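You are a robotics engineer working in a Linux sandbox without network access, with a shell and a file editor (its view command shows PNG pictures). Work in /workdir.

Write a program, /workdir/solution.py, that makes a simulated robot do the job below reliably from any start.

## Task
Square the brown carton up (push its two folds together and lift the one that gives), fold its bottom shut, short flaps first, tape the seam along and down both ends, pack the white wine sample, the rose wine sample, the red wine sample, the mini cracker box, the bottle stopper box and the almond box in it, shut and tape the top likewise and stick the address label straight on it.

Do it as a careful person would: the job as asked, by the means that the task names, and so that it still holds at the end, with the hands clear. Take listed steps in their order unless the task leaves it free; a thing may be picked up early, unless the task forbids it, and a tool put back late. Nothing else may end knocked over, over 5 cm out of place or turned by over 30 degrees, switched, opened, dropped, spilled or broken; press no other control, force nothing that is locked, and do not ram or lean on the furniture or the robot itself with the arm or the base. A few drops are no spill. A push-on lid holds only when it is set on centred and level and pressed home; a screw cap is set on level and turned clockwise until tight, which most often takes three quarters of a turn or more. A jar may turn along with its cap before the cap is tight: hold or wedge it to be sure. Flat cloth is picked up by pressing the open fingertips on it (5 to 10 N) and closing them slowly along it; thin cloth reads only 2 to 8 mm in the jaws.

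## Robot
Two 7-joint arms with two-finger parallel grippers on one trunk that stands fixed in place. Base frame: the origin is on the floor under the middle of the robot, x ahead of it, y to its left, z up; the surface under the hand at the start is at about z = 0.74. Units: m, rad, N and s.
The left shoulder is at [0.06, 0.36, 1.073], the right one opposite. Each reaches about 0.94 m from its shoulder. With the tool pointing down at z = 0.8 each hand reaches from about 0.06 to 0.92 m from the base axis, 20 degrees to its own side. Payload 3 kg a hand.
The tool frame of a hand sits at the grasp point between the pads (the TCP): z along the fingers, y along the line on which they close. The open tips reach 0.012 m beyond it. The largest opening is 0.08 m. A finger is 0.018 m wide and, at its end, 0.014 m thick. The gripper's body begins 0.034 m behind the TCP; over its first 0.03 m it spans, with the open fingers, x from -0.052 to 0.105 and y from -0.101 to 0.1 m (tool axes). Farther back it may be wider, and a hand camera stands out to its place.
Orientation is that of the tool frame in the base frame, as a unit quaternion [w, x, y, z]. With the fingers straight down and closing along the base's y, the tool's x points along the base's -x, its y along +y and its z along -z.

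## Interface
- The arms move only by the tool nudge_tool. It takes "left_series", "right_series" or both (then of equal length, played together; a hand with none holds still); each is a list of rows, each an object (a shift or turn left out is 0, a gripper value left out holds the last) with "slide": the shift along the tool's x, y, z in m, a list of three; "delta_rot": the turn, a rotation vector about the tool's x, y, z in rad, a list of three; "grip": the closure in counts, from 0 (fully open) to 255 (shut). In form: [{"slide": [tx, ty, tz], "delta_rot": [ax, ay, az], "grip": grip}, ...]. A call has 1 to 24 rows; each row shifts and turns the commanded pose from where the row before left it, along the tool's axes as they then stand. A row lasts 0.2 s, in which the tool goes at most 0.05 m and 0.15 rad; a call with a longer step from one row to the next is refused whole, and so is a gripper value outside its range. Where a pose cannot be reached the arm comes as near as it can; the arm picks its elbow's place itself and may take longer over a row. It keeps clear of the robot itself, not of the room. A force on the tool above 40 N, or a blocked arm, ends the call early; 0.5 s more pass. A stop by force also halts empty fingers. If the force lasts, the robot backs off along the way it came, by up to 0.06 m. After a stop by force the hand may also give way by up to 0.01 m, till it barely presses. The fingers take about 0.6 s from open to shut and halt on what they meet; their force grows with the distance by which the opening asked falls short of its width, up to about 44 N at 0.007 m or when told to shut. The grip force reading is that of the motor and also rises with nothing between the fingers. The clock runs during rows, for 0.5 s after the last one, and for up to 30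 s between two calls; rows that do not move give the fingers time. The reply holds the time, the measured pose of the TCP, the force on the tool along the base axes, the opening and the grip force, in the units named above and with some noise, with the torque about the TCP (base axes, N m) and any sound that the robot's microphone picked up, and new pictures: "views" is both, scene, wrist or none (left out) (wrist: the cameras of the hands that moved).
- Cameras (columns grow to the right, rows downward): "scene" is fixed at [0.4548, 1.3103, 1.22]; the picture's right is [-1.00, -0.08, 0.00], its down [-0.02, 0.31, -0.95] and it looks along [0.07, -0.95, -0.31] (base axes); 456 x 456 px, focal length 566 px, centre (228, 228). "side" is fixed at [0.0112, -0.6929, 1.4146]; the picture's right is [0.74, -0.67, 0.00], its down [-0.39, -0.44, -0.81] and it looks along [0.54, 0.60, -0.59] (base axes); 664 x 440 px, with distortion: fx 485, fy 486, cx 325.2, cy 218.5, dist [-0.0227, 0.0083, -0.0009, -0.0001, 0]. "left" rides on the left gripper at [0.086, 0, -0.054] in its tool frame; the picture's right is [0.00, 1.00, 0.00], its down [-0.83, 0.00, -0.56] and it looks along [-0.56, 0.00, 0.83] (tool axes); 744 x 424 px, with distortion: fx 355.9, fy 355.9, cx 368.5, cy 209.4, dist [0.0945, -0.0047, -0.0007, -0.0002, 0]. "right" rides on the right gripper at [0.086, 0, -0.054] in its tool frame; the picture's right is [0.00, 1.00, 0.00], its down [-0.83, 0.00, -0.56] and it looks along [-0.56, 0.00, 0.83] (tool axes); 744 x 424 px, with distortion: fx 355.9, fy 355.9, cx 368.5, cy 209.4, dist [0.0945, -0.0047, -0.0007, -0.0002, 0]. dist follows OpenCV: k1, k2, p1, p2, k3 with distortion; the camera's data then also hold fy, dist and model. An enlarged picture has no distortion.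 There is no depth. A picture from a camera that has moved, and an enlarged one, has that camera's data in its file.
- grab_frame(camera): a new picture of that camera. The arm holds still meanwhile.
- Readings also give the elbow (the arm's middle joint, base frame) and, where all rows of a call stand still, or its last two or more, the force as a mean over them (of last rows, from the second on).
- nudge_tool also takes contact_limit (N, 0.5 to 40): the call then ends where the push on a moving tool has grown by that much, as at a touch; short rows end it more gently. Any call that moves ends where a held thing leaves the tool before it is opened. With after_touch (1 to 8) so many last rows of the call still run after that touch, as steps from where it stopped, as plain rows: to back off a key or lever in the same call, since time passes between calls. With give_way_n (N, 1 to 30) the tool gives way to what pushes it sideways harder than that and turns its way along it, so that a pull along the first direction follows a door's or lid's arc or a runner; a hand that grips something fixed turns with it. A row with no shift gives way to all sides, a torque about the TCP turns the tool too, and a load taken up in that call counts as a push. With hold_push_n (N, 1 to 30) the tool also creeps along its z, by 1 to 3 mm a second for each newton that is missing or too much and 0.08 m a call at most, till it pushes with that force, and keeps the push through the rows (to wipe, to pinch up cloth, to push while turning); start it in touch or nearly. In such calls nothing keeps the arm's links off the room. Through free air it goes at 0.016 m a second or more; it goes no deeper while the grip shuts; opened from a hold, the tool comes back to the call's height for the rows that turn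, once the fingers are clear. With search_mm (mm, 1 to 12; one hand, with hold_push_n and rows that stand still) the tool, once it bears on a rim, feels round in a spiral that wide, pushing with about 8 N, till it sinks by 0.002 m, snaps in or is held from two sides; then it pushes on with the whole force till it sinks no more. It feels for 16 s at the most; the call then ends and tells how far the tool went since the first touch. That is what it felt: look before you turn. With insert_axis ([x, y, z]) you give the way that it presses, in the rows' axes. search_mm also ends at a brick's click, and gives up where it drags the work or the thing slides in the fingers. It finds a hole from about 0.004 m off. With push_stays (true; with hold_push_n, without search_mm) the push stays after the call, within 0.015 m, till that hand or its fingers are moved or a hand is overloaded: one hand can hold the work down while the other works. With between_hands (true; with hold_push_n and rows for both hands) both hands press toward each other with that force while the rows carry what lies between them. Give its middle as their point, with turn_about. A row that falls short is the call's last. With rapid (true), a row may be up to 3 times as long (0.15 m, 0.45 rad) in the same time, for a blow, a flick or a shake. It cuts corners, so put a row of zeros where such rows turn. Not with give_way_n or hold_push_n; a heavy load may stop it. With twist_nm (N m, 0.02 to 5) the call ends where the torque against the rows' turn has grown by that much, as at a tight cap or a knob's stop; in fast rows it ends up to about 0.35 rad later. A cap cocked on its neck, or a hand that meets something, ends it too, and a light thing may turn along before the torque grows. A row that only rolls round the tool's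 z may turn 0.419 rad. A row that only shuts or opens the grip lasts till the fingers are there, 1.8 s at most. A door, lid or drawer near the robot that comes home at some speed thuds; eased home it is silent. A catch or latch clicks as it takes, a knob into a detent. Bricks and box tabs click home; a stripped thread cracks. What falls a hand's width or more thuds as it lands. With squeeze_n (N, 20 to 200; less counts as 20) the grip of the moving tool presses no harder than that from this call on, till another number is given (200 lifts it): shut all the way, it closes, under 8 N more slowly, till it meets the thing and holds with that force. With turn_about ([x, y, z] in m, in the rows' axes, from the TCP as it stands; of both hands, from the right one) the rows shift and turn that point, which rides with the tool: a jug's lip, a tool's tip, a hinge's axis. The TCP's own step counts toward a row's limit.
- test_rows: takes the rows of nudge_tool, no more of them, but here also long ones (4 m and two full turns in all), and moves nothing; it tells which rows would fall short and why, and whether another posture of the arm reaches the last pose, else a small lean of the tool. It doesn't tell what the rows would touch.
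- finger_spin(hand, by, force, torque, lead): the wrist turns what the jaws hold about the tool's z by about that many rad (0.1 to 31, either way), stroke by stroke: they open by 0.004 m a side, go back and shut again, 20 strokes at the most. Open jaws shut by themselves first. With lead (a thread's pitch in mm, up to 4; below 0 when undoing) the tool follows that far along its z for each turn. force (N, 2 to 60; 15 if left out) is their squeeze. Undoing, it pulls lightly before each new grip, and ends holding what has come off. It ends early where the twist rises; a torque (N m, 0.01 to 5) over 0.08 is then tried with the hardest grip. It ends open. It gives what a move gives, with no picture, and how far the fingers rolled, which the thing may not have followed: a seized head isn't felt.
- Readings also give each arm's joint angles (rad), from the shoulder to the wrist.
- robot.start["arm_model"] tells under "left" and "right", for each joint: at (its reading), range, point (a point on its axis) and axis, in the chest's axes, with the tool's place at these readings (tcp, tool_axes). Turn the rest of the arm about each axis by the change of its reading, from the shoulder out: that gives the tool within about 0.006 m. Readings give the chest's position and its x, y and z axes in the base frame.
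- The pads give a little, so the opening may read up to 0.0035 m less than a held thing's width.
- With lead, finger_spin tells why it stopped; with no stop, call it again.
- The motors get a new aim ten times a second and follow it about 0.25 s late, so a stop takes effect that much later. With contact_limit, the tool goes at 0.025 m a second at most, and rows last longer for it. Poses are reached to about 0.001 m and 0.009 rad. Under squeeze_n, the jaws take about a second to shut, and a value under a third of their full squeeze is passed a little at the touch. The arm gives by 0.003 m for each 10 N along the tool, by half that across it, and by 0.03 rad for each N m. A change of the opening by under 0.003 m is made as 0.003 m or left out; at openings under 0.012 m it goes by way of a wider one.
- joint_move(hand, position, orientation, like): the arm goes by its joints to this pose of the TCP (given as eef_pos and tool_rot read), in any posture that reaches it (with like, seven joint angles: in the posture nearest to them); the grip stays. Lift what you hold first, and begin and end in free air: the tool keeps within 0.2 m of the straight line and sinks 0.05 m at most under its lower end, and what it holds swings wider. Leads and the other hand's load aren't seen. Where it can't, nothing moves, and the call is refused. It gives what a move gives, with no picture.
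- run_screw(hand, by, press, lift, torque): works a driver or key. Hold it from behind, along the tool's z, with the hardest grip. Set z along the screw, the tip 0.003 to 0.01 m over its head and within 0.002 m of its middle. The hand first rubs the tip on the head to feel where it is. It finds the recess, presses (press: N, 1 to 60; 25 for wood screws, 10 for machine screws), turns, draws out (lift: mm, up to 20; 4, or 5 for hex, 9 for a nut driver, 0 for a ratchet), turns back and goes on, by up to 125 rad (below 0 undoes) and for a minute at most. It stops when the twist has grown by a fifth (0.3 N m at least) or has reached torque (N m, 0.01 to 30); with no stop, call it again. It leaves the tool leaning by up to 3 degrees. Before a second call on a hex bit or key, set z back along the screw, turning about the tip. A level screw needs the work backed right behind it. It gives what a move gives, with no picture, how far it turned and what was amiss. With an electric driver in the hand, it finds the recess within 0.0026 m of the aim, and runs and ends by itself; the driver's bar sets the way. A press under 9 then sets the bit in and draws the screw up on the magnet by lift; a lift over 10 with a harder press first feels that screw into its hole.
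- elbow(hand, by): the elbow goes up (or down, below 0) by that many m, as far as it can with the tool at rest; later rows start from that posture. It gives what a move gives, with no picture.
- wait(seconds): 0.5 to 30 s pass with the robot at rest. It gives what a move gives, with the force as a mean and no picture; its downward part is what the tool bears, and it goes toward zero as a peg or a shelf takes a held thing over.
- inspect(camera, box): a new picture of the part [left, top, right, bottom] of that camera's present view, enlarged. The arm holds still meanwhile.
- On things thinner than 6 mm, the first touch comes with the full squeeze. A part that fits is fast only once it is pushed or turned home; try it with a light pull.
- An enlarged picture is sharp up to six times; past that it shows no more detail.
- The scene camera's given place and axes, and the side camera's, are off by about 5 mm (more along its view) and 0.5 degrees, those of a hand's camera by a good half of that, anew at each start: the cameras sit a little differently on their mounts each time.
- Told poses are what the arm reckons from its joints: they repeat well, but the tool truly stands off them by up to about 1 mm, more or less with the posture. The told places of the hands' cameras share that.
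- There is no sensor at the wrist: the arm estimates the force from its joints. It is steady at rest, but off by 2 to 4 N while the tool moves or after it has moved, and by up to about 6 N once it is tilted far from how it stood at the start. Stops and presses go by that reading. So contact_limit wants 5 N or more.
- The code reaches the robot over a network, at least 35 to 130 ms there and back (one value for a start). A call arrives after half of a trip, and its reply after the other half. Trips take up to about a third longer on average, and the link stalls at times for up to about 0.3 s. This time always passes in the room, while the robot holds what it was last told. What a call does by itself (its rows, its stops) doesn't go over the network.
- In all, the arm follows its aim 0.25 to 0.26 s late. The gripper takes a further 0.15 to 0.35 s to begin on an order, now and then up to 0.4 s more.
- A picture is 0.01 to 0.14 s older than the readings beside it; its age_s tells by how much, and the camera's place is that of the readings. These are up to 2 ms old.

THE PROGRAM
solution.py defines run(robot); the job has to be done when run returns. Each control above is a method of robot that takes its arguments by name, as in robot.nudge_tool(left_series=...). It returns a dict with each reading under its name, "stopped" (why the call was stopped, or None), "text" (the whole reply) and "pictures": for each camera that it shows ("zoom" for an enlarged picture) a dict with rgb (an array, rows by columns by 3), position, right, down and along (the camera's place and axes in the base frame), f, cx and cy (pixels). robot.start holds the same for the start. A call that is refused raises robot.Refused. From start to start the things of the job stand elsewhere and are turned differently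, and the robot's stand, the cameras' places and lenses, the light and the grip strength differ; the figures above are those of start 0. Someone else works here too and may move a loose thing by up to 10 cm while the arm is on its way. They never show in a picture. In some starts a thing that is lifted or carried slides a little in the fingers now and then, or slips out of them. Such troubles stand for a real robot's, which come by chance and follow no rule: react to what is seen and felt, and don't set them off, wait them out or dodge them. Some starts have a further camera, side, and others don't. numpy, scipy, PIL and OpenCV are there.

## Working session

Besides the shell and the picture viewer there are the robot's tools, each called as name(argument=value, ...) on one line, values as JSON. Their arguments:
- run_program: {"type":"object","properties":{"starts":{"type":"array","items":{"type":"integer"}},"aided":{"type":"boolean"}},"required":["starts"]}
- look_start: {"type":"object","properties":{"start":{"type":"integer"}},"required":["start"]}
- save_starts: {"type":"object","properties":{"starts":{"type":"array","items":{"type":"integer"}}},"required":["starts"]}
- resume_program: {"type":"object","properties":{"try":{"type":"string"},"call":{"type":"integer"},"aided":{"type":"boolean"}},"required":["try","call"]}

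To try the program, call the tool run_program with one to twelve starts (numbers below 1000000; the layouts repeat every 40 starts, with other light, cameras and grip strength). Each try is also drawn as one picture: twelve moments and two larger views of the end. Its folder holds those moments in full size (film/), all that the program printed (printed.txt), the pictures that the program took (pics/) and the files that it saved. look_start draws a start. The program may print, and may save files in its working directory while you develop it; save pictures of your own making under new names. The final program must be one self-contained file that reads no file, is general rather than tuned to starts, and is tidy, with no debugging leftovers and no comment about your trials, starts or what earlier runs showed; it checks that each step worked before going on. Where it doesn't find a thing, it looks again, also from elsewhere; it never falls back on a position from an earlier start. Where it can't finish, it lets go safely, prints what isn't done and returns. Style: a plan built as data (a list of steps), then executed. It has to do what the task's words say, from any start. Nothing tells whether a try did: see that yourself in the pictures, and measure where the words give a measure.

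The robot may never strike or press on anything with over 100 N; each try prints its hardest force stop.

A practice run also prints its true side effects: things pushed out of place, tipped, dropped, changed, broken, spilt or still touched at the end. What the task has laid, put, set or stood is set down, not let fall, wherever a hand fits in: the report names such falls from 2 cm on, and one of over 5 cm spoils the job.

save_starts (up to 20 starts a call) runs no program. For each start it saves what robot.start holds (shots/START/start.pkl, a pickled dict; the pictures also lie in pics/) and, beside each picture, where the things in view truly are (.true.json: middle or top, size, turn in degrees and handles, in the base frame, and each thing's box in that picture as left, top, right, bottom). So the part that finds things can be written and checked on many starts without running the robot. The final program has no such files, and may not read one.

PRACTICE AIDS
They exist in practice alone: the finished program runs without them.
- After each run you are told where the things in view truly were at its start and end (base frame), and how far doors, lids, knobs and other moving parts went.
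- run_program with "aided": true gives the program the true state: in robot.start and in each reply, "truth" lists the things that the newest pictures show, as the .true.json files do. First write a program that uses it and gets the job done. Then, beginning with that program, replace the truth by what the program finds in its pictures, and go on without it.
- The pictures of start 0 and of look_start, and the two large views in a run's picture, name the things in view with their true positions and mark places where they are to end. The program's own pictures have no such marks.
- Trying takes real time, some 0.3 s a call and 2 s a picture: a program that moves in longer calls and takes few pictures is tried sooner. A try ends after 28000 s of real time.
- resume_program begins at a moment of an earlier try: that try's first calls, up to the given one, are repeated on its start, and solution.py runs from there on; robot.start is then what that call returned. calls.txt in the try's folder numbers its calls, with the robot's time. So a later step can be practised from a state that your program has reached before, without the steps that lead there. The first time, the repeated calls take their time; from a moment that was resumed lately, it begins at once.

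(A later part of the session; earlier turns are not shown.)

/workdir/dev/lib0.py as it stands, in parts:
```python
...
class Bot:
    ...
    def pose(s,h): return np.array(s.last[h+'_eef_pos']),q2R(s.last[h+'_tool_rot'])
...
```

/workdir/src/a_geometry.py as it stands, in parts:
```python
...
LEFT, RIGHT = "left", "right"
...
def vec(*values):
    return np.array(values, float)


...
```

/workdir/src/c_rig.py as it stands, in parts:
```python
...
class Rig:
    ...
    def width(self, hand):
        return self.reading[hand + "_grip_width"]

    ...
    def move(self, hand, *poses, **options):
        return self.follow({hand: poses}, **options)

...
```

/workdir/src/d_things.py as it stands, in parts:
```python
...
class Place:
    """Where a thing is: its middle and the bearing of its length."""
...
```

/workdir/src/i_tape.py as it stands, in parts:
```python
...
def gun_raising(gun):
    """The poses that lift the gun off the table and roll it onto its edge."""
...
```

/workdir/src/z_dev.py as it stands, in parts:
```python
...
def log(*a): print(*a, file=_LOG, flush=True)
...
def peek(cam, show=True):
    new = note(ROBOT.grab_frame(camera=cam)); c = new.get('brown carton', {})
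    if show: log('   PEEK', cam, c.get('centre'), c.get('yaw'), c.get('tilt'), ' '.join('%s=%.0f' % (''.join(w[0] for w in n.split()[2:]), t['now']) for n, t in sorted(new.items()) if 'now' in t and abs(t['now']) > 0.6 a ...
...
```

```bash
cd /workdir && cat src/g_square.py src/h_flaps.py src/i_tape.py
```

```text
# ---------------------------------------------------------------- squaring the carton up

def squeeze_poses(flat):
    """The poses of the hand that stops one fold and of the hand that lifts the other."""
    x = flat.along
    stop = flat.at(-0.135, 0, 0.013), leaning(-x, 8, -x)
    lift = flat.at(0.308, 0, 0.014), leaning(-x, 5, x)
    return stop, lift


def corner_pose(hinge, x, angle, press):
    """The lifting hand on the rising corner, when the wall under it stands at an angle on its hinge."""
    rotation = leaning(-x, np.interp(angle, [32, 70, 95], [5, 40, 45]), x)
    corner = hinge + (0.17 - press) * (x * cos(angle) + UP * sin(angle)) + 0.002 * UP
    return corner + rotation @ vec(0.0095, 0, np.interp(angle, [32, 60], [-0.004, 0.002])), rotation


def square_up(job):
    rig, flat = job.rig, job.eyes.flat_carton()
    x = flat.along
    stop, lift = squeeze_poses(flat)
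    stopper, lifter = LEFT, RIGHT
    rig.grip({stopper: 0.048, lifter: 0.048})
    rig.swing(lifter, moved(lift, 0.2 * UP), lift, *(corner_pose(flat.at(0.12), x, a, 0) for a in (32, 70, 110)))
    rig.swing(stopper, moved(stop, 0.2 * UP), stop)
    rig.follow({stopper: [moved(stop, 0.03 * UP)], lifter: [moved(lift, 0.03 * UP)]})
    rig.follow({stopper: [stop], lifter: [lift]}, pace=0.004)
    if not rig.shift(lifter, -0.045 * x, pace=0.002, touch=8):
        raise Trouble("the folds were not met")
    rig.shift(lifter, -0.008 * x + 0.006 * UP, pace=0.002, pressing=True)
    peek('scene')  # dev
    for _ in range(3):
        rig.shift(lifter, -0.003 * x, pace=0.002, pressing=True)
        peek('scene')  # dev
    fold = rig.pose(lifter)[0]
    rig.move(lifter, *((fold + 0.17 * (x * (cos(a) - cos(5)) + UP * (sin(a) - sin(5))) - x * 0.008 * (1 - a / 34), lift[1])
                       for a in span(5, 32, 3.3)), pressing=True)
    peek('scene')  # dev
    hinge = at_height(rig.pose(stopper)[0], TABLE + 0.003) + 0.25 * x
    log('hinge', hinge, vec(*TRUTH['brown carton']['centre']) + 0.12 * x)  # dev

    def raised(angle):
        slid = np.interp(angle, [55, 70, 90, 104, 134], [0, 0.017, 0.032, 0.045, 0.091])
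        return corner_pose(hinge + slid * x, x, angle, np.interp(angle, [105, 125], [0.004, 0.002]))

    def yielding(angle):
        share = np.interp(angle, [60, 104], [0, 1])
        return stop[0] + 0.025 * share * UP, leaning(-x, 8 + 12 * share, -x)

    angles = span(32, 104, 3)
    rig.follow({lifter: list(map(raised, angles)), stopper: list(map(yielding, angles))}, pressing=True)
    peek('scene')  # dev
    rig.shift(stopper, -0.01 * x + 0.02 * UP, -0.1 * x + 0.15 * UP)
    peek('scene')  # dev
    rig.move(lifter, *map(raised, span(104, 134, 3)), pressing=True)
    peek('scene')  # dev
    rig.wait(3)
    rig.move(lifter, *(corner_pose(hinge + 0.089 * x, x, a, np.interp(a, [100, 130], [-0.003, 0])) for a in span(134, 78, 3)), pressing=True)
    peek('scene')  # dev
    rig.shift(lifter, 0.05 * x + 0.05 * UP)
    job.tube, angle = job.eyes.tube(flat)
    if angle < 65:
        raise Trouble("the carton fell flat again")
    rig.rest(stopper)


def stand_up(job):
    rig, tube = job.rig, job.tube
    x, y = tube.along, tube.across
    hand = RIGHT
    grasp = tube.at(0, -0.115), aimed(y, x)

    def tipped(angle):
        return grasp[0] + UP * np.interp(angle, [0, 20, 50, 90], [0.06, 0.14, 0.2, 0.16]) + y * 0.1 * angle / 90, turn(-x, angle) @ grasp[1]

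    spot = Place(vec(0.54, 0.0, BOTTOM_UP), 0)
    down = spot.at(-0.01, -0.086, 0.065), aimed(-UP, -spot.along)
    before = grasp[0] - 0.05 * y, grasp[1]
    over = grasp[0] - 0.06 * y + 0.12 * UP, turn(-x, 40) @ grasp[1]
    carry = [tipped(a) for a in (0, 10, 20, 35, 50, 70, 90)] + [moved(down, 0.075 * UP)]
    rig.grip({hand: 0.048})
    rig.swing(hand, over, before, grasp, *carry, down)
    rig.move(hand, before)
    rig.move(hand, grasp, pace=0.02)
    rig.grip({hand: 0})
    rig.move(hand, *carry, moved(down, 0.015 * UP), gently=True, pace=0.03, swing=0.1)
    peek('scene')  # dev
    rig.move(hand, moved(down, -0.008 * UP), pace=0.002, touch=6)
    rig.grip({hand: 0.03})
    rig.shift(hand, 0.1 * UP)
    job.box = job.eyes.box(spot)


# ---------------------------------------------------------------- folding the flaps
# The box's length points away from the robot, its "across" to the robot's left.

def far_hand(box):
    """The hand that has the shorter way to the box's far end."""
    return LEFT if box.middle[1] > 0 else RIGHT


def short_flap_pose(box, hand, angle):
    """An open hand whose inner finger has folded the short flap at its end to an angle."""
    end, camera = (1 if hand == far_hand(box) else -1), SIDE[far_hand(box)]
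    lever = np.interp(angle, [0, 40], [0.06, 0.05])
    inward = lever * sin(angle) - 0.002 * cos(angle) - np.interp(angle, [80, 110], [0.054, 0.042])
    height = lever * cos(angle) + 0.002 * sin(angle) - 0.004 + TIP
    return box.at(end * (LENGTH / 2 - inward), -0.0265 * camera, height), aimed(-UP, camera * box.across)


def fold_short_flaps(job):
    rig, box = job.rig, job.box
    far = far_hand(box)

    def sweep(first, last):
        rig.follow({hand: [short_flap_pose(box, hand, a) for a in span(first, last, 8)] for hand in HANDS},
                   pressing=True)

    rig.grip({LEFT: OPEN, RIGHT: OPEN})
    for hand in (far, OTHER[far]):
        ready = short_flap_pose(box, hand, -15)
        above = moved(ready, 0.05 * UP)
        aside = moved(above, 0.08 * UP + 0.15 * SIDE[hand] * box.across - 0.05 * box.along * (hand == far))
        rig.swing(hand, aside, above, ready, short_flap_pose(box, hand, 122))
        rig.move(hand, above, ready)
    sweep(-15, 122)
    peek('side')  # dev
    rig.wait(5)
    sweep(122, 50)
    rig.follow({hand: [(at_height(rig.aim[hand][0], box.middle[2] + 0.115), rig.aim[hand][1])] for hand in HANDS})
    job.holder = far
    job.box = job.eyes.box(box)


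def edge_pose(box, side, angle, press, lean=15):
    """An open hand with both fingertips on the edge of the long flap at one side, folded to an angle."""
    outward = side * box.across
    rotation = leaning(outward, lean, outward)
    edge = box.at(0, side * (WIDTH / 2 - FLAP * sin(angle)), FLAP * cos(angle) + 0.00175 * sin(angle) - press)
    return edge - TIP * rotation[:, 2], rotation


def crease_long_flap(rig, box, hand, midway=None):
    side = SIDE[hand]

    def pressed(angle):
        return edge_pose(box, side, angle, 0.0045, np.interp(angle, [0, 35, 60], [15, 30, 15]) if midway else 15)

    rig.move(hand, edge_pose(box, side, 0, -0.05), edge_pose(box, side, 0, -0.012))
    rig.move(hand, pressed(0), pace=0.002, pressing=True)
    rig.move(hand, *map(pressed, span(0, 35, 4)), pressing=True)
    peek('side')  # dev
    if midway:
        midway()
    rig.move(hand, *map(pressed, span(35, 88, 5)), pressing=True)
    peek('side')  # dev
    rig.wait(4)
    rig.move(hand, *(edge_pose(box, side, a, np.interp(a, [30, 88], [-0.005, 0.002])) for a in span(88, 30, 7)))
    rig.shift(hand, 0.06 * UP + 0.1 * side * box.across, 0.04 * UP + 0.1 * side * box.across)


def fold_long_flaps(job):
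    rig, box, holder = job.rig, job.box, job.holder
    folder = OTHER[holder]
    hold = box.at(0, 0.05 * SIDE[holder], TIP - 0.004), aimed(-UP, SIDE[holder] * box.across)
    ready = {hand: moved(edge_pose(box, SIDE[hand], 0, -0.1), 0.15 * SIDE[hand] * box.across) for hand in HANDS}

    def let_go():
        rig.shift(holder, 0.03 * UP, pace=0.01)
        rig.shift(holder, 0.085 * UP)
        rig.move(holder, ready[holder])

    rig.shift(folder, 0.3 * SIDE[folder] * box.across + 0.08 * UP)
    rig.swing(folder, ready[folder], edge_pose(box, SIDE[folder], 0, 0), edge_pose(box, SIDE[folder], 88, 0))
    rig.move(holder, moved(hold, 0.11 * UP), moved(hold, 0.04 * UP))
    rig.move(holder, hold, pace=0.005, pressing=True)
    peek('side')  # dev
    crease_long_flap(rig, box, folder, let_go)
    box = job.eyes.box(box)
    crease_long_flap(rig, box, holder)
    job.box = job.eyes.box(box)


# ---------------------------------------------------------------- taping
# The right hand holds the gun upright from the side and draws it from the far end toward the robot.

def gun_grasp(gun):
    return at_height(gun.at(-0.036, -0.018), TABLE + 0.043), aimed(-UP, -gun.along)


def gun_raising(gun):
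    """The poses that lift the gun off the table and roll it onto its edge."""
    p, rotation = gun_grasp(gun)
    edge = gun.at(0, -0.0445, -0.029)
    lifted = [(p + height * UP, rotation) for height in (0.002, 0.006, 0.012, 0.02, 0.03, 0.045, 0.06, 0.075)]
    rolled = [(edge + turn(gun.along, a) @ (p - edge) + (0.075 + 0.0015 * a) * UP, turn(gun.along, a) @ rotation)
              for a in (3, 7, 13, 20, 30, 45, 60, 75, 90)]
    return lifted + rolled


def roller_pose(box, roller, along, up, lean):
    """The hand's pose with the roller's middle at a place of the box, the handle leaning toward the robot."""
    rotation = aimed(box.across, UP * cos(lean) - box.along * sin(lean))
    return box.at(along, 0, up) - rotation @ roller, rotation


def take_gun(job):
    rig = job.rig
    rig.grip({RIGHT: 0.05})
    rig.swing(RIGHT, (vec(0.5, -0.36, 1.05), aimed(-UP, -AHEAD)))
    gun = job.gun = job.eyes.gun()
    grasp = gun_grasp(gun)
    job.roller = grasp[1].T @ (gun.at(*ROLLER) - grasp[0])
    rig.move(RIGHT, moved(grasp, 0.06 * UP))
    rig.move(RIGHT, grasp, pace=0.01)
    rig.grip({RIGHT: 0}, squeeze=200)
    rig.move(RIGHT, *gun_raising(gun), gently=True)


def lay_tape(job):
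    rig, box = job.rig, job.box
    wall = LENGTH / 2 + 0.002 + ROLLER_RADIUS

    def at(along, up, lean):
        return roller_pose(box, job.roller, along, up, lean)

    def see(along, up, half=0.06):  # dev
        zoom('scene', box.at(along, 0, up), half); peek('side'); p, R = rig.pose(RIGHT)  # dev
        c = p + R @ job.roller - box.middle; log('    roller', np.round([c @ box.along, c @ box.across, c[2]], 4), rig.reading['right_torque'], rig.joints(RIGHT))  # dev

    shut = box.at(-0.02, 0, TIP + 0.002 - 0.006), aimed(-UP, -box.along)
    rig.move(RIGHT, moved(at(wall + 0.03, 0.04, 0), -0.2 * box.across), gently=True)
    rig.move(RIGHT, at(wall + 0.03, -0.055, 0), gently=True)
    log(rig.joints(RIGHT))  # dev
    rig.swing(LEFT, moved(shut, 0.13 * UP + 0.12 * box.across), moved(shut, 0.1 * UP), shut)
    rig.move(LEFT, moved(shut, 0.1 * UP), moved(shut, 0.05 * UP))
    rig.move(LEFT, shut, pace=0.005, pressing=True)
    rig.move(RIGHT, at(wall - 0.003, -0.055, 0), pace=0.004, pressing=True)
    corner = LENGTH / 2 + 0.002
    rig.move(RIGHT, at(wall - 0.003, 0.002, -10), *(at(corner + (0.009 + 0.001 * sin(a)) * cos(a), 0.002 + 0.0105 * sin(a), -10) for a in span(0, 90, 15)),
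             at(0.095, 0.0115, 0), pace=0.004, pressing=True)
    rotation = leaning(box.across, 40, box.across)
    steady = box.at(-0.02, 0.055, 0.008 - 0.005) - TIP * rotation[:, 2], rotation
    rig.shift(LEFT, 0.04 * UP, pace=0.01)
    rig.shift(LEFT, 0.03 * UP + 0.05 * box.across - 0.03 * box.along)
    rig.move(LEFT, moved(steady, 0.04 * UP + 0.02 * box.across - 0.03 * box.along), moved(steady, 0.015 * UP))
    rig.move(LEFT, steady, pace=0.002, pressing=True)
    rig.move(RIGHT, *(at(s, 0.0115, np.interp(s, [-corner, 0.03, 0.095], [48, 8, 0])) for s in span(0.095, -corner, 0.01)), pace=0.02, pressing=True)
    rig.move(RIGHT, *(at(-corner - 0.009 * sin(a), 0.002 + 0.0105 * cos(a), 48 + a / 13) for a in span(0, 90, 15)),
             at(-wall + 0.003, -0.057, 55), pace=0.004, pressing=True)
    rig.move(RIGHT, *(at(-wall + 0.002, -0.057, lean) for lean in span(55, 37, 2)), pace=0.008, pressing=True)
    if "snap" not in rig.reading["text"]:
        raise Trouble("the tape was not cut")
    rig.move(RIGHT, at(-wall - 0.025, -0.057, 40), pace=0.006)
    see(-wall, -0.03)  # dev
    rig.shift(LEFT, 0.02 * UP + 0.01 * box.across, 0.12 * UP + 0.15 * box.across)
    rig.move(RIGHT, at(-wall - 0.04, 0.06, 30), gently=True)
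    rig.rest(LEFT)


def put_gun_back(job):
    rig = job.rig
    way = gun_raising(job.gun)[::-1]
    rig.move(RIGHT, (at_height(way[0][0], rig.aim[RIGHT][0][2]), way[0][1]), *way[:-2], gently=True)
    rig.move(RIGHT, moved(gun_grasp(job.gun), -0.004 * UP), pace=0.002, touch=6)
    rig.grip({RIGHT: 0.05})
    rig.shift(RIGHT, 0.04 * UP, 0.2 * UP)
    log(job.eyes.gun(), job.gun)  # dev
```

```bash
cd /workdir && cat src/j_pack.py src/x_plan.py src/z_dev.py; cat tools/build.py tools/last.sh tools/env.py tools/lay.py
```

```text
# ---------------------------------------------------------------- turning the box over and packing it

def wall_pose(hand, middle, across, roll, press):
    """An open hand with its fingertips on a long wall, at one side of a point in the box, rolled with the box."""
    outward = SIDE[hand] * across
    rotation = turn(across, roll) @ leaning(outward, 80, UP)
    return middle + outward * (WIDTH / 2 + 0.004 - press) - TIP * rotation[:, 2], rotation


def quarter_turns(box, spot):
    """Two quarter turns, each a list of (grip point, across, roll): onto the box's end, and on onto its bottom."""
    def carried(first, last, across, roll):
        return [(first, box.across, roll), (at_height(first, 0.99), box.across, roll),
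                (at_height((first + last) / 2, 0.99), unit(box.across + across), roll + 45),
                (at_height(last, 0.99), across, roll + 90), (last, across, roll + 90)]

    level = TABLE + LENGTH / 2 + 0.062
    return [carried(box.at(-0.06, 0, -0.04), at_height(box.at(0.055), level), box.across, -30),
            carried(at_height(box.at(0.009), level), spot.at(0.06, 0, -0.015), spot.across, -90)]


def turn_over(job):
    rig = job.rig
    box = job.eyes.box(job.box)
    spot = Place(vec(0.56, 0.02, UPRIGHT), 0)

    def poses(stages, press):
        return {hand: [wall_pose(hand, *stage, press) for stage in stages] for hand in HANDS}

    first, second = quarter_turns(box, spot)
    rig.grip({LEFT: OPEN, RIGHT: OPEN})
    for hand, way in poses(first + second, -0.03).items():
        rig.swing(hand, moved(way[0], 0.17 * UP + 0.05 * SIDE[hand] * box.across), *way)
    for stages in (first, second):
        middle, across, roll = stages[-1]
        rig.follow(poses(stages[:1], -0.03))
        rig.follow(poses(stages[:1], 0.004), pace=0.004, pressing=True)
        rig.follow(poses(stages[1:-1] + [(middle + 0.012 * UP, across, roll)], 0.004), pace=0.02, swing=0.1, gently=True, pressing=True)
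        peek('side')  # dev
        rig.follow(poses([(middle - 0.002 * UP, across, roll)], 0.004), pace=0.002, pressing=True)
        peek('side')  # dev
        rig.follow(poses(stages[-1:], -0.03), pace=0.006)
        peek('side')  # dev
    rig.follow({hand: [moved(rig.aim[hand], 0.04 * SIDE[hand] * box.across + 0.25 * UP)] for hand in HANDS})
    rig.rest(RIGHT)
    job.box = job.eyes.box(spot)


def inside_pose(box, along, z):
    """The left hand in the open box, which it fills from side to side; it leans to get nearer to an end."""
    lean = np.interp(along, [-0.0255, -0.013, 0.008, 0.0245], [-10, 0, 0, 10])
    return at_height(box.at(along, -0.0255), z), leaning(-box.along, lean, box.across)


def pack(job, item):
    rig = job.rig
    place = job.eyes.item(item.name)
    box = job.box
    length, width, height = item.size
    over = inside_pose(box, 0, 1.0)
    toward = unit(at_height(rig.arms[LEFT].points[1] - place.middle, 0))
    for lean in (0, 10, 20, 30):
        grasps = []
        for way in (1, -1):
            rotation = turn(np.cross(UP, toward), lean) @ aimed(-UP, way * place.along)
            grasps.append((at_height(place.middle, TABLE + height - 0.012 * abs(rotation[2, 1])), rotation))
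        lifted = lambda g: (at_height(g[0] + 0.06 * toward, 1.0), g[1])
        scores = [rig.arms[LEFT].plan([moved(g, 0.15 * UP), g, lifted(g), over])[1] for g in grasps]
        if max(scores) > 0.1:
            break
    grasp = grasps[np.argmax(scores)]
    log('lean', lean, scores)
    rig.grip({LEFT: width + 0.024})
    rig.swing(LEFT, moved(grasp, 0.2 * UP), grasp, lifted(grasp), over)
    rig.move(LEFT, moved(grasp, 0.03 * UP))
    rig.move(LEFT, grasp, pace=0.01)
    rig.grip({LEFT: 0}, squeeze=20)
    rig.move(LEFT, moved(grasp, 0.05 * UP), lifted(grasp), over, gently=True)
    ready = 0.835 if item.along == 0 else 0.81
    rig.move(LEFT, inside_pose(box, 0, 0.88), inside_pose(box, item.along, ready), gently=True, pace=0.02)
    rig.move(LEFT, inside_pose(box, item.along, 0.796 if item.along > 0.01 else 0.785), pace=0.002, touch=6)
    log(rig.joints(LEFT), rig.pose(LEFT)[0])  # dev
    rig.grip({LEFT: width + 0.01})
    rig.shift(LEFT, 0.025 * UP, pace=0.01)

    def show():  # dev
        peek('left')  # dev
        for i in ITEMS[:ITEMS.index(item) + 1]:  # dev
            t = TRUTH[i.name]; c = vec(*t['centre']) - box.middle; log('    ', i.name, np.round([c @ box.along, c @ box.across, t['centre'][2]], 3), wrap(t['yaw'] - box.yaw - 90, 180), t['tilt'])  # dev

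    show()  # dev
    if item.shove:
        side = np.sign(item.along)
        rig.grip({LEFT: 0})
        rig.move(LEFT, inside_pose(box, -0.016 * side, 0.805), pace=0.02)
        rig.move(LEFT, inside_pose(box, -0.016 * side, 0.787), pace=0.002, touch=6)
        rig.move(LEFT, inside_pose(box, 0, 0.779), pace=0.004)
        rig.grip({LEFT: 2 * (item.shove - 0.022)})
        show(); job.eyes.box(box)
        rig.move(LEFT, inside_pose(box, 0.008 * side, 0.779), pace=0.004)
        show(); job.eyes.box(box)
        if item is ITEMS[1]:
            rig.move(LEFT, inside_pose(box, -0.008 * side, 0.779), pace=0.004)
            rig.move(LEFT, inside_pose(box, 0.004 * side, 0.779), pace=0.004)
        rig.shift(LEFT, 0.03 * UP - 0.004 * side * box.along, pace=0.01)
        show()  # dev
    rig.move(LEFT, inside_pose(box, 0, 0.88), over, pace=0.03)
    job.box = job.eyes.box(box)

# ---------------------------------------------------------------- the plan

class Job:
    """The robot and what is known of the work so far."""

    def __init__(self, robot):
        self.rig = Rig(robot)
        self.eyes = Eyes(self.rig)


PLAN = [
    ("square", square_up),
    ("stand", stand_up),
    ("shorts", fold_short_flaps),
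    ("longs", fold_long_flaps),
    ("gun", take_gun),
    ("tape", lay_tape),
    ("gunback", put_gun_back),
    ("flip", turn_over),
    *(("pack%d" % i, pack, item) for i, item in enumerate(ITEMS)),
    ("shorts2", fold_short_flaps),
    ("longs2", fold_long_flaps),
    ("gun2", take_gun),
    ("tape2", lay_tape),
    ("gunback2", put_gun_back),
]


import sys, pickle, base64, traceback, time
np.set_printoptions(precision=4, suppress=True, linewidth=200)
_LOG = open('log.txt', 'w'); TRUTH = {}; ROBOT = None
def log(*a): print(*a, file=_LOG, flush=True)
def note(r):
    tr = r.get('truth'); new = {}
    if tr:
        for t in (tr['things'] if isinstance(tr, dict) else tr): new[t['name']] = t
    TRUTH.update(new); return new
def peek(cam, show=True):
    new = note(ROBOT.grab_frame(camera=cam)); c = new.get('brown carton', {})
    if show: log('   PEEK', cam, c.get('centre'), c.get('yaw'), c.get('tilt'), ' '.join('%s=%.0f' % (''.join(w[0] for w in n.split()[2:]), t['now']) for n, t in sorted(new.items()) if 'now' in t and abs(t['now']) > 0.6 and 'left wall' not in n and 'back wall' not in n))
def zoom(cam, P, half):
    c = CAMS[cam] if cam in CAMS else ROBOT.grab_frame(camera=cam)['pictures'][cam]
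    d = np.asarray(P) - c['position']; z = d @ c['along']
    u = c['cx'] + c['f'] * (d @ c['right']) / z; v = c['cy'] + c['f'] * (d @ c['down']) / z; h = half * c['f'] / z
    H, W = c['rgb'].shape[:2]
    note(ROBOT.inspect(camera=cam, box=[int(max(0, u - h * W / H)), int(max(0, v - h)), int(min(W, u + h * W / H)), int(min(H, v + h))]))
CAMS = {}
_call = Rig.call
def _logged(self, control, **a):
    aim = dict(self.aim); s = _call(self, control, **a); r = self.reading
    heard = [x for x in r['text'].split('\n') if 'heard' in x]
    for h in HANDS:
        if h + '_series' in a or a.get('hand') == h or np.linalg.norm(self.force(h)) > 7:
            p, R = self.pose(h); e = apart((p, R), aim[h])[1]; F = self.force(h); jm = control == 'joint_move' and a['hand'] == h
            loud = jm or s or heard or np.linalg.norm(F) > 7 or e > 0.025 or np.linalg.norm(p - aim[h][0]) > 0.004
            log('%s%.1f' % (' ' if loud else '.', r['clock']), h[0], np.round(p, 3), *(('jm', np.round(self.joints(h), 2)) if jm else ('e', np.round((p - aim[h][0]) * 1000).astype(int), '%.2f' % e, 'F', np.round(F).astype(int), 'w%.3f' % self.width(h), np.round(self.joints(h), 2) if e > 0.05 else '')), (s or '')[:70].replace('stopped in ', ''), *[x[:60] for x in heard])
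    return s
Rig.call = _logged
def _pack(o):
    if isinstance(o, Place): return {'__place': (o.middle, o.yaw)}
    if isinstance(o, dict): return {k: _pack(v) for k, v in o.items()}
    return o
def _unpack(o):
    if isinstance(o, dict): return Place(*o['__place']) if '__place' in o else {k: _unpack(v) for k, v in o.items()}
    return o
def run(robot):
    global ROBOT
    ROBOT = robot; note(robot.start); job = Job(robot); names = [s[0] for s in PLAN]; first = 0
    CAMS.update({k: v for k, v in robot.start.get('pictures', {}).items() if k in ('scene', 'side')})
    if STATE:
        st = pickle.loads(base64.b64decode(STATE)); first = names.index(FIRST)
        vars(job).update(_unpack(st['job'])); vars(job.eyes).update(_unpack(st['eyes'])); job.rig.aim = st['aim']; TRUTH.update(st['truth'])
    if EXP:
        job.rig.aim = {h: job.rig.pose(h) for h in HANDS}
        try: exp(job)
        except Exception: log(traceback.format_exc()[-500:])
        return
    for step in PLAN[first:]:
        pickle.dump({'job': _pack({k: v for k, v in vars(job).items() if k not in ('rig', 'eyes')}), 'eyes': _pack({k: v for k, v in vars(job.eyes).items() if k != 'rig'}), 'aim': job.rig.aim, 'truth': TRUTH, 'clock': robot.wait(seconds=0.5)['clock']}, open('state_%s.pkl' % step[0].replace(' ', '_'), 'wb'))
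        if step[0] == LAST: break
        log('==', step[0])
        try: step[1](job, *step[2:])
        except Exception: log(traceback.format_exc()[-400:] if not isinstance(sys.exc_info()[1], Trouble) else 'TROUBLE %s @%s' % (sys.exc_info()[1], [f.name + ':%d' % f.lineno for f in traceback.extract_tb(sys.exc_info()[2])][1:])); break
    else:
        pickle.dump({'job': _pack({k: v for k, v in vars(job).items() if k not in ('rig', 'eyes')}), 'eyes': _pack({k: v for k, v in vars(job.eyes).items() if k != 'rig'}), 'aim': job.rig.aim, 'truth': TRUTH, 'clock': robot.wait(seconds=0.5)['clock']}, open('state_end.pkl', 'wb'))
"""build.py [RUN STATE [FIRST]] [-l LAST]: dev solution.py; prints try and call for resume"""
import sys,glob,base64,pickle,re
a=sys.argv[1:]; last=None
if '-l' in a: i=a.index('-l'); last=a[i+1]; del a[i:i+2]
exp=''
if '-x' in a: i=a.index('-x'); exp=open(a[i+1]).read(); del a[i:i+2]
src=''.join(open(f).read() for f in sorted(glob.glob('/workdir/src/[a-z]_*.py')) if not f.endswith('y_run.py'))
state=first=None
if a:
    d=glob.glob('/workdir/runs/%03d_*'%int(a[0]))[0]; raw=open(glob.glob(f'{d}/**/state_{a[1]}.pkl',recursive=True)[0],'rb').read()
    state=base64.b64encode(raw).decode(); first=a[2] if len(a)>2 else a[1]; clock=pickle.loads(raw)['clock']
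    c=[l.split() for l in open(d+'/calls.txt') if re.match(r'\d+ ',l)]
    c=min((x for x in c if x[3]=='wait'),key=lambda x:abs(float(x[1])-clock)); print('try',d.split('/')[-1],'call',c[0],'(dt %.2f)'%(float(c[1])-clock))
open('/workdir/solution.py','w').write(src+exp+f'EXP={bool(exp)}\nSTATE={state!r}\nFIRST={first!r}\nLAST={last!r}\n')
compile(open('/workdir/solution.py').read(),'s','exec')
#!/bin/bash
# last.sh [cols] [run]  (lines starting with '.' are quiet moves)
R=$(ls -d /workdir/runs/${2}*|tail -1); echo $R; grep -v '^\.' $R/log.txt | cut -c1-${1:-150}
"""exec the program's sources for offline work"""
import glob,pickle,sys
sys.path.insert(0,'/workdir/tools')
for _f in sorted(glob.glob('/workdir/src/[a-y]_*.py')): exec(compile(open(_f).read(),_f,'exec'))
np.set_printoptions(precision=3,suppress=True,linewidth=200)
def start(s): return pickle.load(open(f'/workdir/shots/{s}/start.pkl','rb'))
ARM={h:Arm(start(0),h) for h in HANDS}
def show(h,way,tag=''):
    q,c=ARM[h].plan(way); print(tag,h,'c=%.2f'%c,q,'elb',ARM[h].chain(q[None])[2][0,3]); return q,c
import json,glob,numpy as np,math,cv2
def things(s):
    T={}
    for f in glob.glob(f'/workdir/shots/{s}/pics/*.true.json'):
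        d=json.load(open(f)); d=d['things'] if isinstance(d,dict) else d
        for t in d: T[t['name']]=t
    return T
def rect(c,yaw,l,w,off=(0,0)):
    a=math.radians(yaw); X=np.array([math.cos(a),math.sin(a)]); Y=np.array([-X[1],X[0]]); c=np.array(c[:2])+off[0]*X+off[1]*Y
    return np.array([c+i*l/2*X+j*w/2*Y for i,j in ((1,1),(1,-1),(-1,-1),(-1,1))])
def polys(s):
    T=things(s); P={}
    for n,t in T.items():
        if n=='brown carton': P['carton']=rect(t['centre'],t['yaw'],0.41,0.275,(0.085,0))
        elif 'carton' in n: continue
        elif n=='address label': P['feeder']=rect(t['centre'],t['yaw'],0.12,0.15,(0,0.015))
        elif 'gun' in n: P['gun']=rect(t['centre'],t['yaw'],0.31,0.125)
        else: P[n]=rect(t['centre'],t['yaw'],*t['size'][:2])
    return P
if __name__=='__main__':
    ims=[]
    for s in range(30):
        im=np.full((200,300,3),255,np.uint8); f=lambda p:np.int32(np.c_[(0.75-p[:,1])*200,(1.1-p[:,0])*200])
        for x in (0.3,0.6,0.9): cv2.line(im,(0,int((1.1-x)*200)),(300,int((1.1-x)*200)),(220,220,220))
        for y in (-.3,0,.3): cv2.line(im,(int((.75-y)*200),0),(int((.75-y)*200),200),(220,220,220))
        for n,p in polys(s).items():
            cv2.polylines(im,[f(p)],True,{'carton':(0,100,200),'gun':(0,0,255),'feeder':(0,0,0)}.get(n,(0,150,0)),1,cv2.LINE_AA)
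            if n=='carton': cv2.line(im,*map(tuple,f(p)[:2].tolist()),(255,0,0),2)
        cv2.putText(im,str(s),(3,14),0,0.5,(0,0,0)); cv2.rectangle(im,(0,0),(299,199),(0,0,0)); ims.append(im)
    cv2.imwrite('/workdir/view/a.png',np.vstack([np.hstack(ims[i*5:i*5+5]) for i in range(6)]))
```

```bash
cd /workdir && python3 tools/build.py 53 shorts2
```

```text
try 053_start43 call 312 (dt 0.00)
```

resume_program(try="053_start43", call=312, aided=true)

```text
start 43: the program ran to its end; ended at 617 s after 52 calls; force stops 0; side effects: none; picture: runs/054_start43/film.png
truly, at the start (base frame, m): brown carton middle [0.574, 0.198, 0.742], turned -85.0 degrees; white wine sample middle [0.407, 0.44, 0.758], turned -103.0 degrees; brown carton inside top [0.529, 0.195, 0.828], turned -85.0 degrees; rose wine sample middle [0.773, 0.521, 0.758], turned 79.0 degrees; red wine sample middle [0.584, 0.409, 0.758], turned 122.0 degrees; mini cracker box middle [0.739, 0.39, 0.757], turned 109.0 degrees; bottle stopper box middle [0.624, 0.545, 0.756], turned -175.0 degrees; almond box middle [0.81, 0.28, 0.755], turned -96.0 degrees; address label middle [0.654, -0.342, 0.815], turned -85.0 degrees; brown carton back wall middle [0.588, 0.029, 0.752], turned to 178.0 degrees (shut 90.0, open 0.0); brown carton right wall middle [0.591, -0.006, 0.745], turned to 2.0 degrees (shut 90.0, open 0.0); brown carton left bottom flap middle [0.481, 0.226, 0.749], turned to 0.0 degrees (shut 90.0, open 0.0); brown carton back top flap middle [0.681, 0.037, 0.752], turned to 0.0 degrees (shut 90.0, open 0.0); brown carton right top flap middle [0.68, 0.002, 0.745], turned to -0.0 degrees (shut 90.0, open 0.0); red tape gun middle [0.625, -0.188, 0.769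], turned 5.0 degrees; brown carton back bottom flap middle [0.494, 0.021, 0.752], turned to 0.0 degrees (shut 90.0, open 0.0)
truly, at the end (base frame, m): brown carton middle [0.581, 0.116, 0.792], turned -2.0 degrees; white wine sample middle [0.669, 0.0, 0.765], turned -92.0 degrees; brown carton inside top [0.577, 0.03, 0.748], turned -2.0 degrees; rose wine sample middle [0.476, 0.005, 0.765], turned 88.0 degrees; red wine sample middle [0.632, -0.001, 0.765], turned 88.0 degrees; mini cracker box middle [0.514, 0.004, 0.764], turned 89.0 degrees; bottle stopper box middle [0.575, 0.001, 0.76], turned 88.0 degrees; almond box middle [0.573, 0.001, 0.791], turned 88.0 degrees; address label middle [0.654, -0.342, 0.815], turned -85.0 degrees; label feeder middle [0.68, -0.34, 0.777], turned -85.0 degrees; red tape gun middle [0.45, -0.185, 0.767], turned 21.0 degrees; brown carton front top flap middle [0.579, 0.083, 0.87], turned to 51.1 degrees (shut 90.0, open 0.0); brown carton back wall middle [0.574, -0.057, 0.792], turned to 90.2 degrees (shut 90.0, open 0.0); brown carton back top flap middle [0.575, -0.024, 0.871], turned to 50.3 degrees (shut 90.0, open 0.0); brown carton left top flap middle [0.499, 0.033, 0.841], turned to 87.5 degrees (shut 90.0, open 0.0); brown carton back bottom flap middle [0.576, -0.014, 0.742], turned to 90.0 degrees (shut 90.0, open 0.0)
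truly, parts that move: brown carton back wall turns from 90 (shut) to 0 (open) degrees: 178 at the start, 45.9 to 178 on the way, 90.2 at the end; brown carton right wall turns from 90 (shut) to 0 (open) degrees: 2 at the start, 2 to 134.1 on the way, 89.8 at the end; brown carton left bottom flap turns from 90 (shut) to 0 (open) degrees: 0 at the start, 0 to 121.3 on the way, 89.7 at the end; brown carton back top flap turns from 90 (shut) to 0 (open) degrees: 0 at the start, 0 to 90.3 on the way, 50.3 at the end; brown carton right top flap turns from 90 (shut) to 0 (open) degrees: -0 at the start, -0 to 117.9 on the way, 87.4 at the end; brown carton back bottom flap turns from 90 (shut) to 0 (open) degrees: 0 at the start, -2.8 to 90.3 on the way, 90 at the end; brown carton right bottom flap turns from 90 (shut) to 0 (open) degrees: -0 at the start, -0 to 119 on the way, 89.7 at the end; brown carton left wall turns from 90 (shut) to 0 (open) degrees: 2 at the start, 2 to 113 on the way, 89.8 at the end
```

```bash
cd /workdir && tools/last.sh 170
```

```text
/workdir/runs/054_start43
== shorts2
 523.6 l [0.715 0.144 1.039] jm [ 0.11  0.48  0.26  1.5  -0.13  1.18 -1.18] 
 528.9 r [ 0.382 -0.156  1.039] jm [-0.44 -0.8   0.93  2.6   0.66  1.19  1.6 ] 
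   PEEK side [0.577, 0.108, 0.792] 0.0 90 bbf=90 btf=1 lbf=90 ltf=122 rbf=90
   PEEK scene [0.577, 0.108, 0.792] 0.0 90 bbf=90 btf=1 lbf=90 ltf=72
   PEEK side [0.577, 0.108, 0.792] 0.0 90 btf=1 lbf=90 ltf=72 rtf=70
BOX [0.5775 0.021  0.843 ] 0.0
== longs2
 553.4 r [ 0.577 -0.218  1.041] jm [-0.13 -0.02  0.33  2.2   0.32  0.94 -1.56] 
   PEEK side [0.577, 0.108, 0.792] 0.0 90 bbf=90 btf=1 fbf=90 lbf=90 ltf=91
 562.4 r [ 0.578 -0.068  0.94 ] e [1 0 4] 0.01 F [ 1 -1 11] w0.080  
   PEEK side [0.577, 0.108, 0.792] 0.0 90 bbf=90 btf=37 fbf=90 lbf=90 ltf=91
 571.6 r [0.578 0.017 0.858] e [ 1 -1  4] 0.01 F [-4 -3  8] w0.080  
   PEEK side [0.577, 0.108, 0.792] 0.0 90 bbf=90 btf=90 fbf=90 ltf=90 rtf=90
 576.4 r [0.578 0.017 0.858] e [1 0 4] 0.01 F [-4 -3  8] w0.080  
   PEEK scene [0.577, 0.108, 0.792] 0.0 90 btf=51 ltf=87 rtf=87
   PEEK side [0.577, 0.108, 0.792] 0.0 90 bbf=90 btf=51 ltf=87
BOX [0.577  0.0215 0.843 ] 0.0
 585.7 l [0.577 0.111 0.941] e [0 0 5] 0.00 F [-1  0 10] w0.080  
 588.2 l [0.577 0.062 0.926] e [0 1 5] 0.00 F [-4  1  8] w0.080  
   PEEK side [0.577, 0.108, 0.792] 0.0 90 btf=50 fbf=90 ftf=36 lbf=90 ltf=87
 591.1 l [0.577 0.025 0.858] e [0 0 4] 0.00 F [-2  1  7] w0.080  
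   PEEK side [0.577, 0.108, 0.792] 0.0 90 bbf=90 btf=50 fbf=90 ftf=90 lbf=90 ltf=90
 595.9 l [0.577 0.025 0.858] e [0 0 4] 0.00 F [-3  1  7] w0.080  
   PEEK scene [0.577, 0.108, 0.792] 0.0 90 bbf=90 btf=50 ftf=51 ltf=88
   PEEK side [0.577, 0.108, 0.792] 0.0 90 bbf=90 btf=50 ftf=51 ltf=88
BOX [0.577  0.0215 0.843 ] 0.0
== gun2
 606.6 r [ 0.5  -0.36  1.05] jm [-0.14 -0.3   0.13  2.45  0.05  0.99 -0.04] 
   PEEK right [0.577, 0.108, 0.792] 0.0 90 btf=50 fbf=90 ftf=51 ltf=88
 616.5 r [ 0.596 -0.278  0.92 ] e [ -2  30 -44] 0.67 F [-2  1  0] w0.000 [-0.46  0.29  0.47  2.19  0.68  0.89 -0.59] row 18 (right hand): the held thing left the tool; th
TROUBLE stopped in row 18 (right hand): the held thing left the tool; the commanded pose is now the measured one @['take_gun:610', 'move:289', 'follow:259']
```

View /workdir/runs/054_start43/film.png

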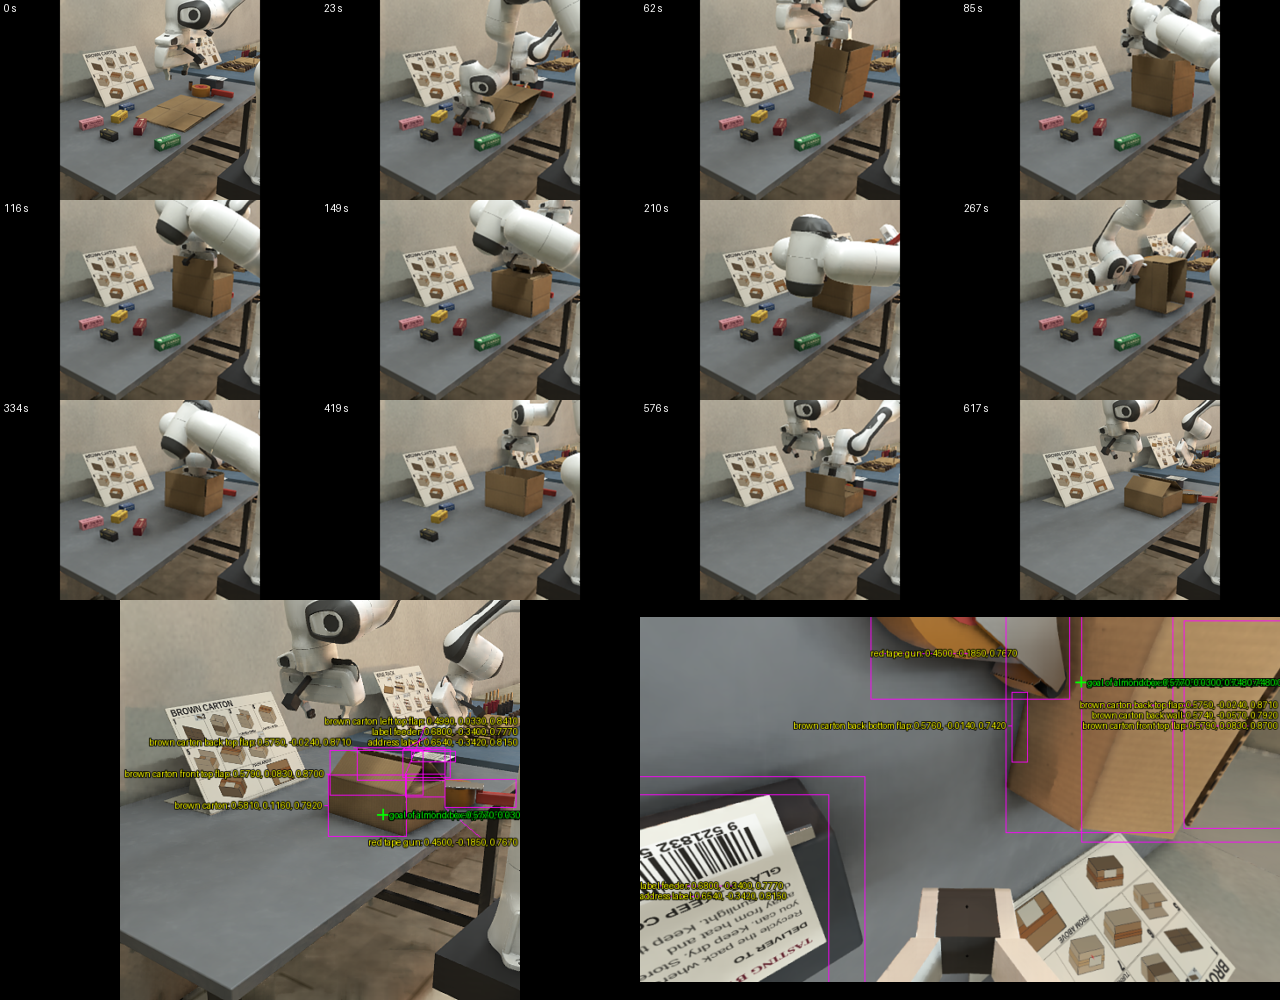

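```bash
cd /workdir && tail -12 runs/054_start43/log.txt | cut -c1-200; grep -A9 '== gun' runs/053_start43/log.txt | cut -c1-200; tail -8 runs/054_start43/calls.txt | cut -c1-250; ls runs/054_start43 runs/054_start43/*/ | head -80
```

```text
   PEEK scene [0.577, 0.108, 0.792] 0.0 90 bbf=90 btf=50 ftf=51 ltf=88
   PEEK side [0.577, 0.108, 0.792] 0.0 90 bbf=90 btf=50 ftf=51 ltf=88
BOX [0.577  0.0215 0.843 ] 0.0
== gun2
.603.7 r [ 0.577 -0.224  1.034] e [ 0 -1  0] 0.00 F [-2  0  0] w0.050  
 606.6 r [ 0.5  -0.36  1.05] jm [-0.14 -0.3   0.13  2.45  0.05  0.99 -0.04] 
   PEEK right [0.577, 0.108, 0.792] 0.0 90 btf=50 fbf=90 ftf=51 ltf=88
.608.5 r [ 0.592 -0.247  0.843] e [-1  0  0] 0.01 F [-3 -1  1] w0.050  
.610.6 r [ 0.593 -0.247  0.782] e [ 0  0 -1] 0.00 F [-2  0  0] w0.050  
.612.3 r [ 0.593 -0.247  0.782] e [0 0 0] 0.00 F [-2  0  0] w0.022  
 616.5 r [ 0.596 -0.278  0.92 ] e [ -2  30 -44] 0.67 F [-2  1  0] w0.000 [-0.46  0.29  0.47  2.19  0.68  0.89 -0.59] row 18 (right hand): the held thing left the tool; the comm
TROUBLE stopped in row 18 (right hand): the held thing left the tool; the commanded pose is now the measured one @['take_gun:610', 'move:289', 'follow:259']
== gun
.157.5 r [ 0.534 -0.242  1.12 ] e [0 1 0] 0.00 F [0 1 0] w0.050  
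 160.4 r [ 0.5  -0.36  1.05] jm [-0.12 -0.3   0.11  2.45  0.04  0.99 -0.03] 
   PEEK right [0.547, 0.094, 0.876] 179.0 90 bbf=49 fbf=51 lbf=88 rbf=88 rw=90
.162.5 r [ 0.59  -0.209  0.842] e [ 0  0 -1] 0.01 F [-4  1  0] w0.050  
.164.3 r [ 0.59  -0.209  0.783] e [0 0 0] 0.00 F [-3 -1  0] w0.050  
.165.6 r [ 0.59  -0.21   0.784] e [0 0 0] 0.00 F [-2 -1  0] w0.022  
 171.0 r [ 0.597 -0.27   0.964] e [1 0 0] 0.00 F [ 0  2 -8] w0.022  
.172.8 r [ 0.596 -0.278  0.976] e [-1  1  0] 0.00 F [ 2  2 -6] w0.022  
== tape
--
== gunback
.238.8 r [ 0.593 -0.24   0.92 ] e [-1  0 -1] 0.00 F [-1  0 -5] w0.022  
.242.7 r [ 0.591 -0.209  0.795] e [0 0 0] 0.01 F [-1  0 -2] w0.022  
 245.1 r [ 0.591 -0.209  0.784] e [0 0 5] 0.01 F [-1  2  1] w0.022  row 9 (right hand): the force on the tool changed by as muc
.246.3 r [ 0.591 -0.209  0.784] e [0 0 0] 0.01 F [-1  2  2] w0.050  
.248.1 r [ 0.593 -0.208  1.024] e [2 1 0] 0.01 F [-1 -1  0] w0.050  
   PEEK right [0.547, 0.095, 0.876] 179.0 90 bbf=90 btf=1 lbf=90 rbf=90
Place(middle=array([ 0.626, -0.188,  0.769]), yaw=5.0) Place(middle=array([ 0.625, -0.188,  0.769]), yaw=5.0)
== flip
   PEEK scene [0.547, 0.095, 0.876] 179.0 90 bbf=90 btf=1 lbf=90 rbf=90
357 601.5 s wait
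358 603.7 s nudge_tool
359 606.6 s joint_move
360 606.7 s grab_frame
361 608.5 s nudge_tool
362 610.6 s nudge_tool
363 612.3 s nudge_tool
364 616.5 s nudge_tool
runs/054_start43:
calls.txt
film
film.png
log.txt
pics
printed.txt
solution.py
state_gun2.pkl
state_longs2.pkl
state_shorts2.pkl

runs/054_start43/film/:
00_0s.png
01_23s.png
02_62s.png
03_85s.png
04_116s.png
05_149s.png
06_210s.png
07_267s.png
08_334s.png
09_419s.png
10_576s.png
11_617s.png

runs/054_start43/pics/:
365_side.json
365_side.png
369_scene.json
369_scene.png
370_side.json
370_side.png
376_side.json
376_side.png
380_side.json
380_side.png
385_side.json
385_side.png
390_scene.json
390_scene.png
391_side.json
391_side.png
395_side.json
395_side.png
397_side.json
397_side.png
401_scene.json
401_scene.png
402_side.json
402_side.png
406_right.json
406_right.png
```

```bash
cd /workdir && cat > dev/x_drop.py <<'EOF'

def exp(job):
    rig = job.rig
    peek('side'); t = TRUTH['red tape gun']; gun = Place(vec(*t['centre']), t['yaw']); log(t)
    way = gun_raising(gun)
    def rel():
        peek('side', False); t = TRUTH['red tape gun']; p, R = rig.pose(RIGHT)
        log('  gun', t['centre'], t['yaw'], t.get('tilt'), 'in hand', R.T @ (vec(*t['centre']) - p), 'w %.4f' % rig.width(RIGHT), rig.reading['right_gripper_force'], rig.reading['right_torque'])
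    rel()
    rig.move(RIGHT, *way[:8], gently=True); rel()
    for k in range(8, len(way), 2):
        try: rig.move(RIGHT, *way[k:k+2], gently=True)
        except Trouble as e: log(e); rel(); break
        rel()
EOF
python3 tools/build.py -x dev/x_drop.py
```

```text
(no output)
```

resume_program(try="054_start43", call=363, aided=true)

```text
start 43: the program ran to its end; ended at 627 s after 14 calls; force stops 0; side effects: parcel gun is still touched; picture: runs/055_start43/film.png
truly, at the start (base frame, m): brown carton middle [0.574, 0.198, 0.742], turned -85.0 degrees; white wine sample middle [0.407, 0.44, 0.758], turned -103.0 degrees; brown carton inside top [0.529, 0.195, 0.828], turned -85.0 degrees; rose wine sample middle [0.773, 0.521, 0.758], turned 79.0 degrees; red wine sample middle [0.584, 0.409, 0.758], turned 122.0 degrees; mini cracker box middle [0.739, 0.39, 0.757], turned 109.0 degrees; bottle stopper box middle [0.624, 0.545, 0.756], turned -175.0 degrees; almond box middle [0.81, 0.28, 0.755], turned -96.0 degrees; address label middle [0.654, -0.342, 0.815], turned -85.0 degrees; brown carton back wall middle [0.588, 0.029, 0.752], turned to 178.0 degrees (shut 90.0, open 0.0); brown carton right wall middle [0.591, -0.006, 0.745], turned to 2.0 degrees (shut 90.0, open 0.0); brown carton left bottom flap middle [0.481, 0.226, 0.749], turned to 0.0 degrees (shut 90.0, open 0.0); brown carton back top flap middle [0.681, 0.037, 0.752], turned to 0.0 degrees (shut 90.0, open 0.0); brown carton right top flap middle [0.68, 0.002, 0.745], turned to -0.0 degrees (shut 90.0, open 0.0); red tape gun middle [0.625, -0.188, 0.769], turned 5.0 degrees; brown carton back bottom flap middle [0.494, 0.021, 0.752], turned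 to 0.0 degrees (shut 90.0, open 0.0)
truly, at the end (base frame, m): brown carton middle [0.577, 0.108, 0.792], turned 0.0 degrees; white wine sample middle [0.669, -0.004, 0.765], turned -91.0 degrees; brown carton inside top [0.577, 0.021, 0.748], turned 0.0 degrees; rose wine sample middle [0.477, -0.003, 0.765], turned 90.0 degrees; red wine sample middle [0.633, -0.006, 0.765], turned 89.0 degrees; mini cracker box middle [0.515, -0.004, 0.764], turned 90.0 degrees; bottle stopper box middle [0.576, -0.005, 0.759], turned 90.0 degrees; almond box middle [0.574, -0.005, 0.79], turned 90.0 degrees; address label middle [0.654, -0.342, 0.815], turned -85.0 degrees; red tape gun middle [0.633, -0.299, 0.994], turned 6.0 degrees; label feeder middle [0.68, -0.34, 0.777], turned -85.0 degrees; brown carton front top flap middle [0.577, 0.075, 0.87], turned to 51.2 degrees (shut 90.0, open 0.0); brown carton back top flap middle [0.577, -0.032, 0.871], turned to 50.4 degrees (shut 90.0, open 0.0); brown carton back wall middle [0.577, -0.065, 0.792], turned to 90.2 degrees (shut 90.0, open 0.0); brown carton right top flap middle [0.656, 0.021, 0.841], turned to 87.4 degrees (shut 90.0, open 0.0); brown carton left top flap middle [0.499, 0.021, 0.841], turned to 87.5 degrees (shut 90.0, open 0.0)
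truly, parts that move: brown carton back wall turns from 90 (shut) to 0 (open) degrees: 178 at the start, 90.2 to 178 on the way, 90.2 at the end; brown carton right wall turns from 90 (shut) to 0 (open) degrees: 2 at the start, 2 to 89.8 on the way, 89.8 at the end; brown carton left bottom flap turns from 90 (shut) to 0 (open) degrees: 0 at the start, 0 to 89.7 on the way, 89.7 at the end; brown carton back top flap turns from 90 (shut) to 0 (open) degrees: 0 at the start, 0 to 90.3 on the way, 50.4 at the end; brown carton right top flap turns from 90 (shut) to 0 (open) degrees: -0 at the start, -0 to 118.4 on the way, 87.4 at the end; brown carton back bottom flap turns from 90 (shut) to 0 (open) degrees: 0 at the start, 0 to 90 on the way, 90 at the end; brown carton front top flap turns from 90 (shut) to 0 (open) degrees: 0.2 at the start, 0.2 to 90.3 on the way, 51.2 at the end; brown carton left top flap turns from 90 (shut) to 0 (open) degrees: -1.5 at the start, -1.5 to 122 on the way, 87.5 at the end
```

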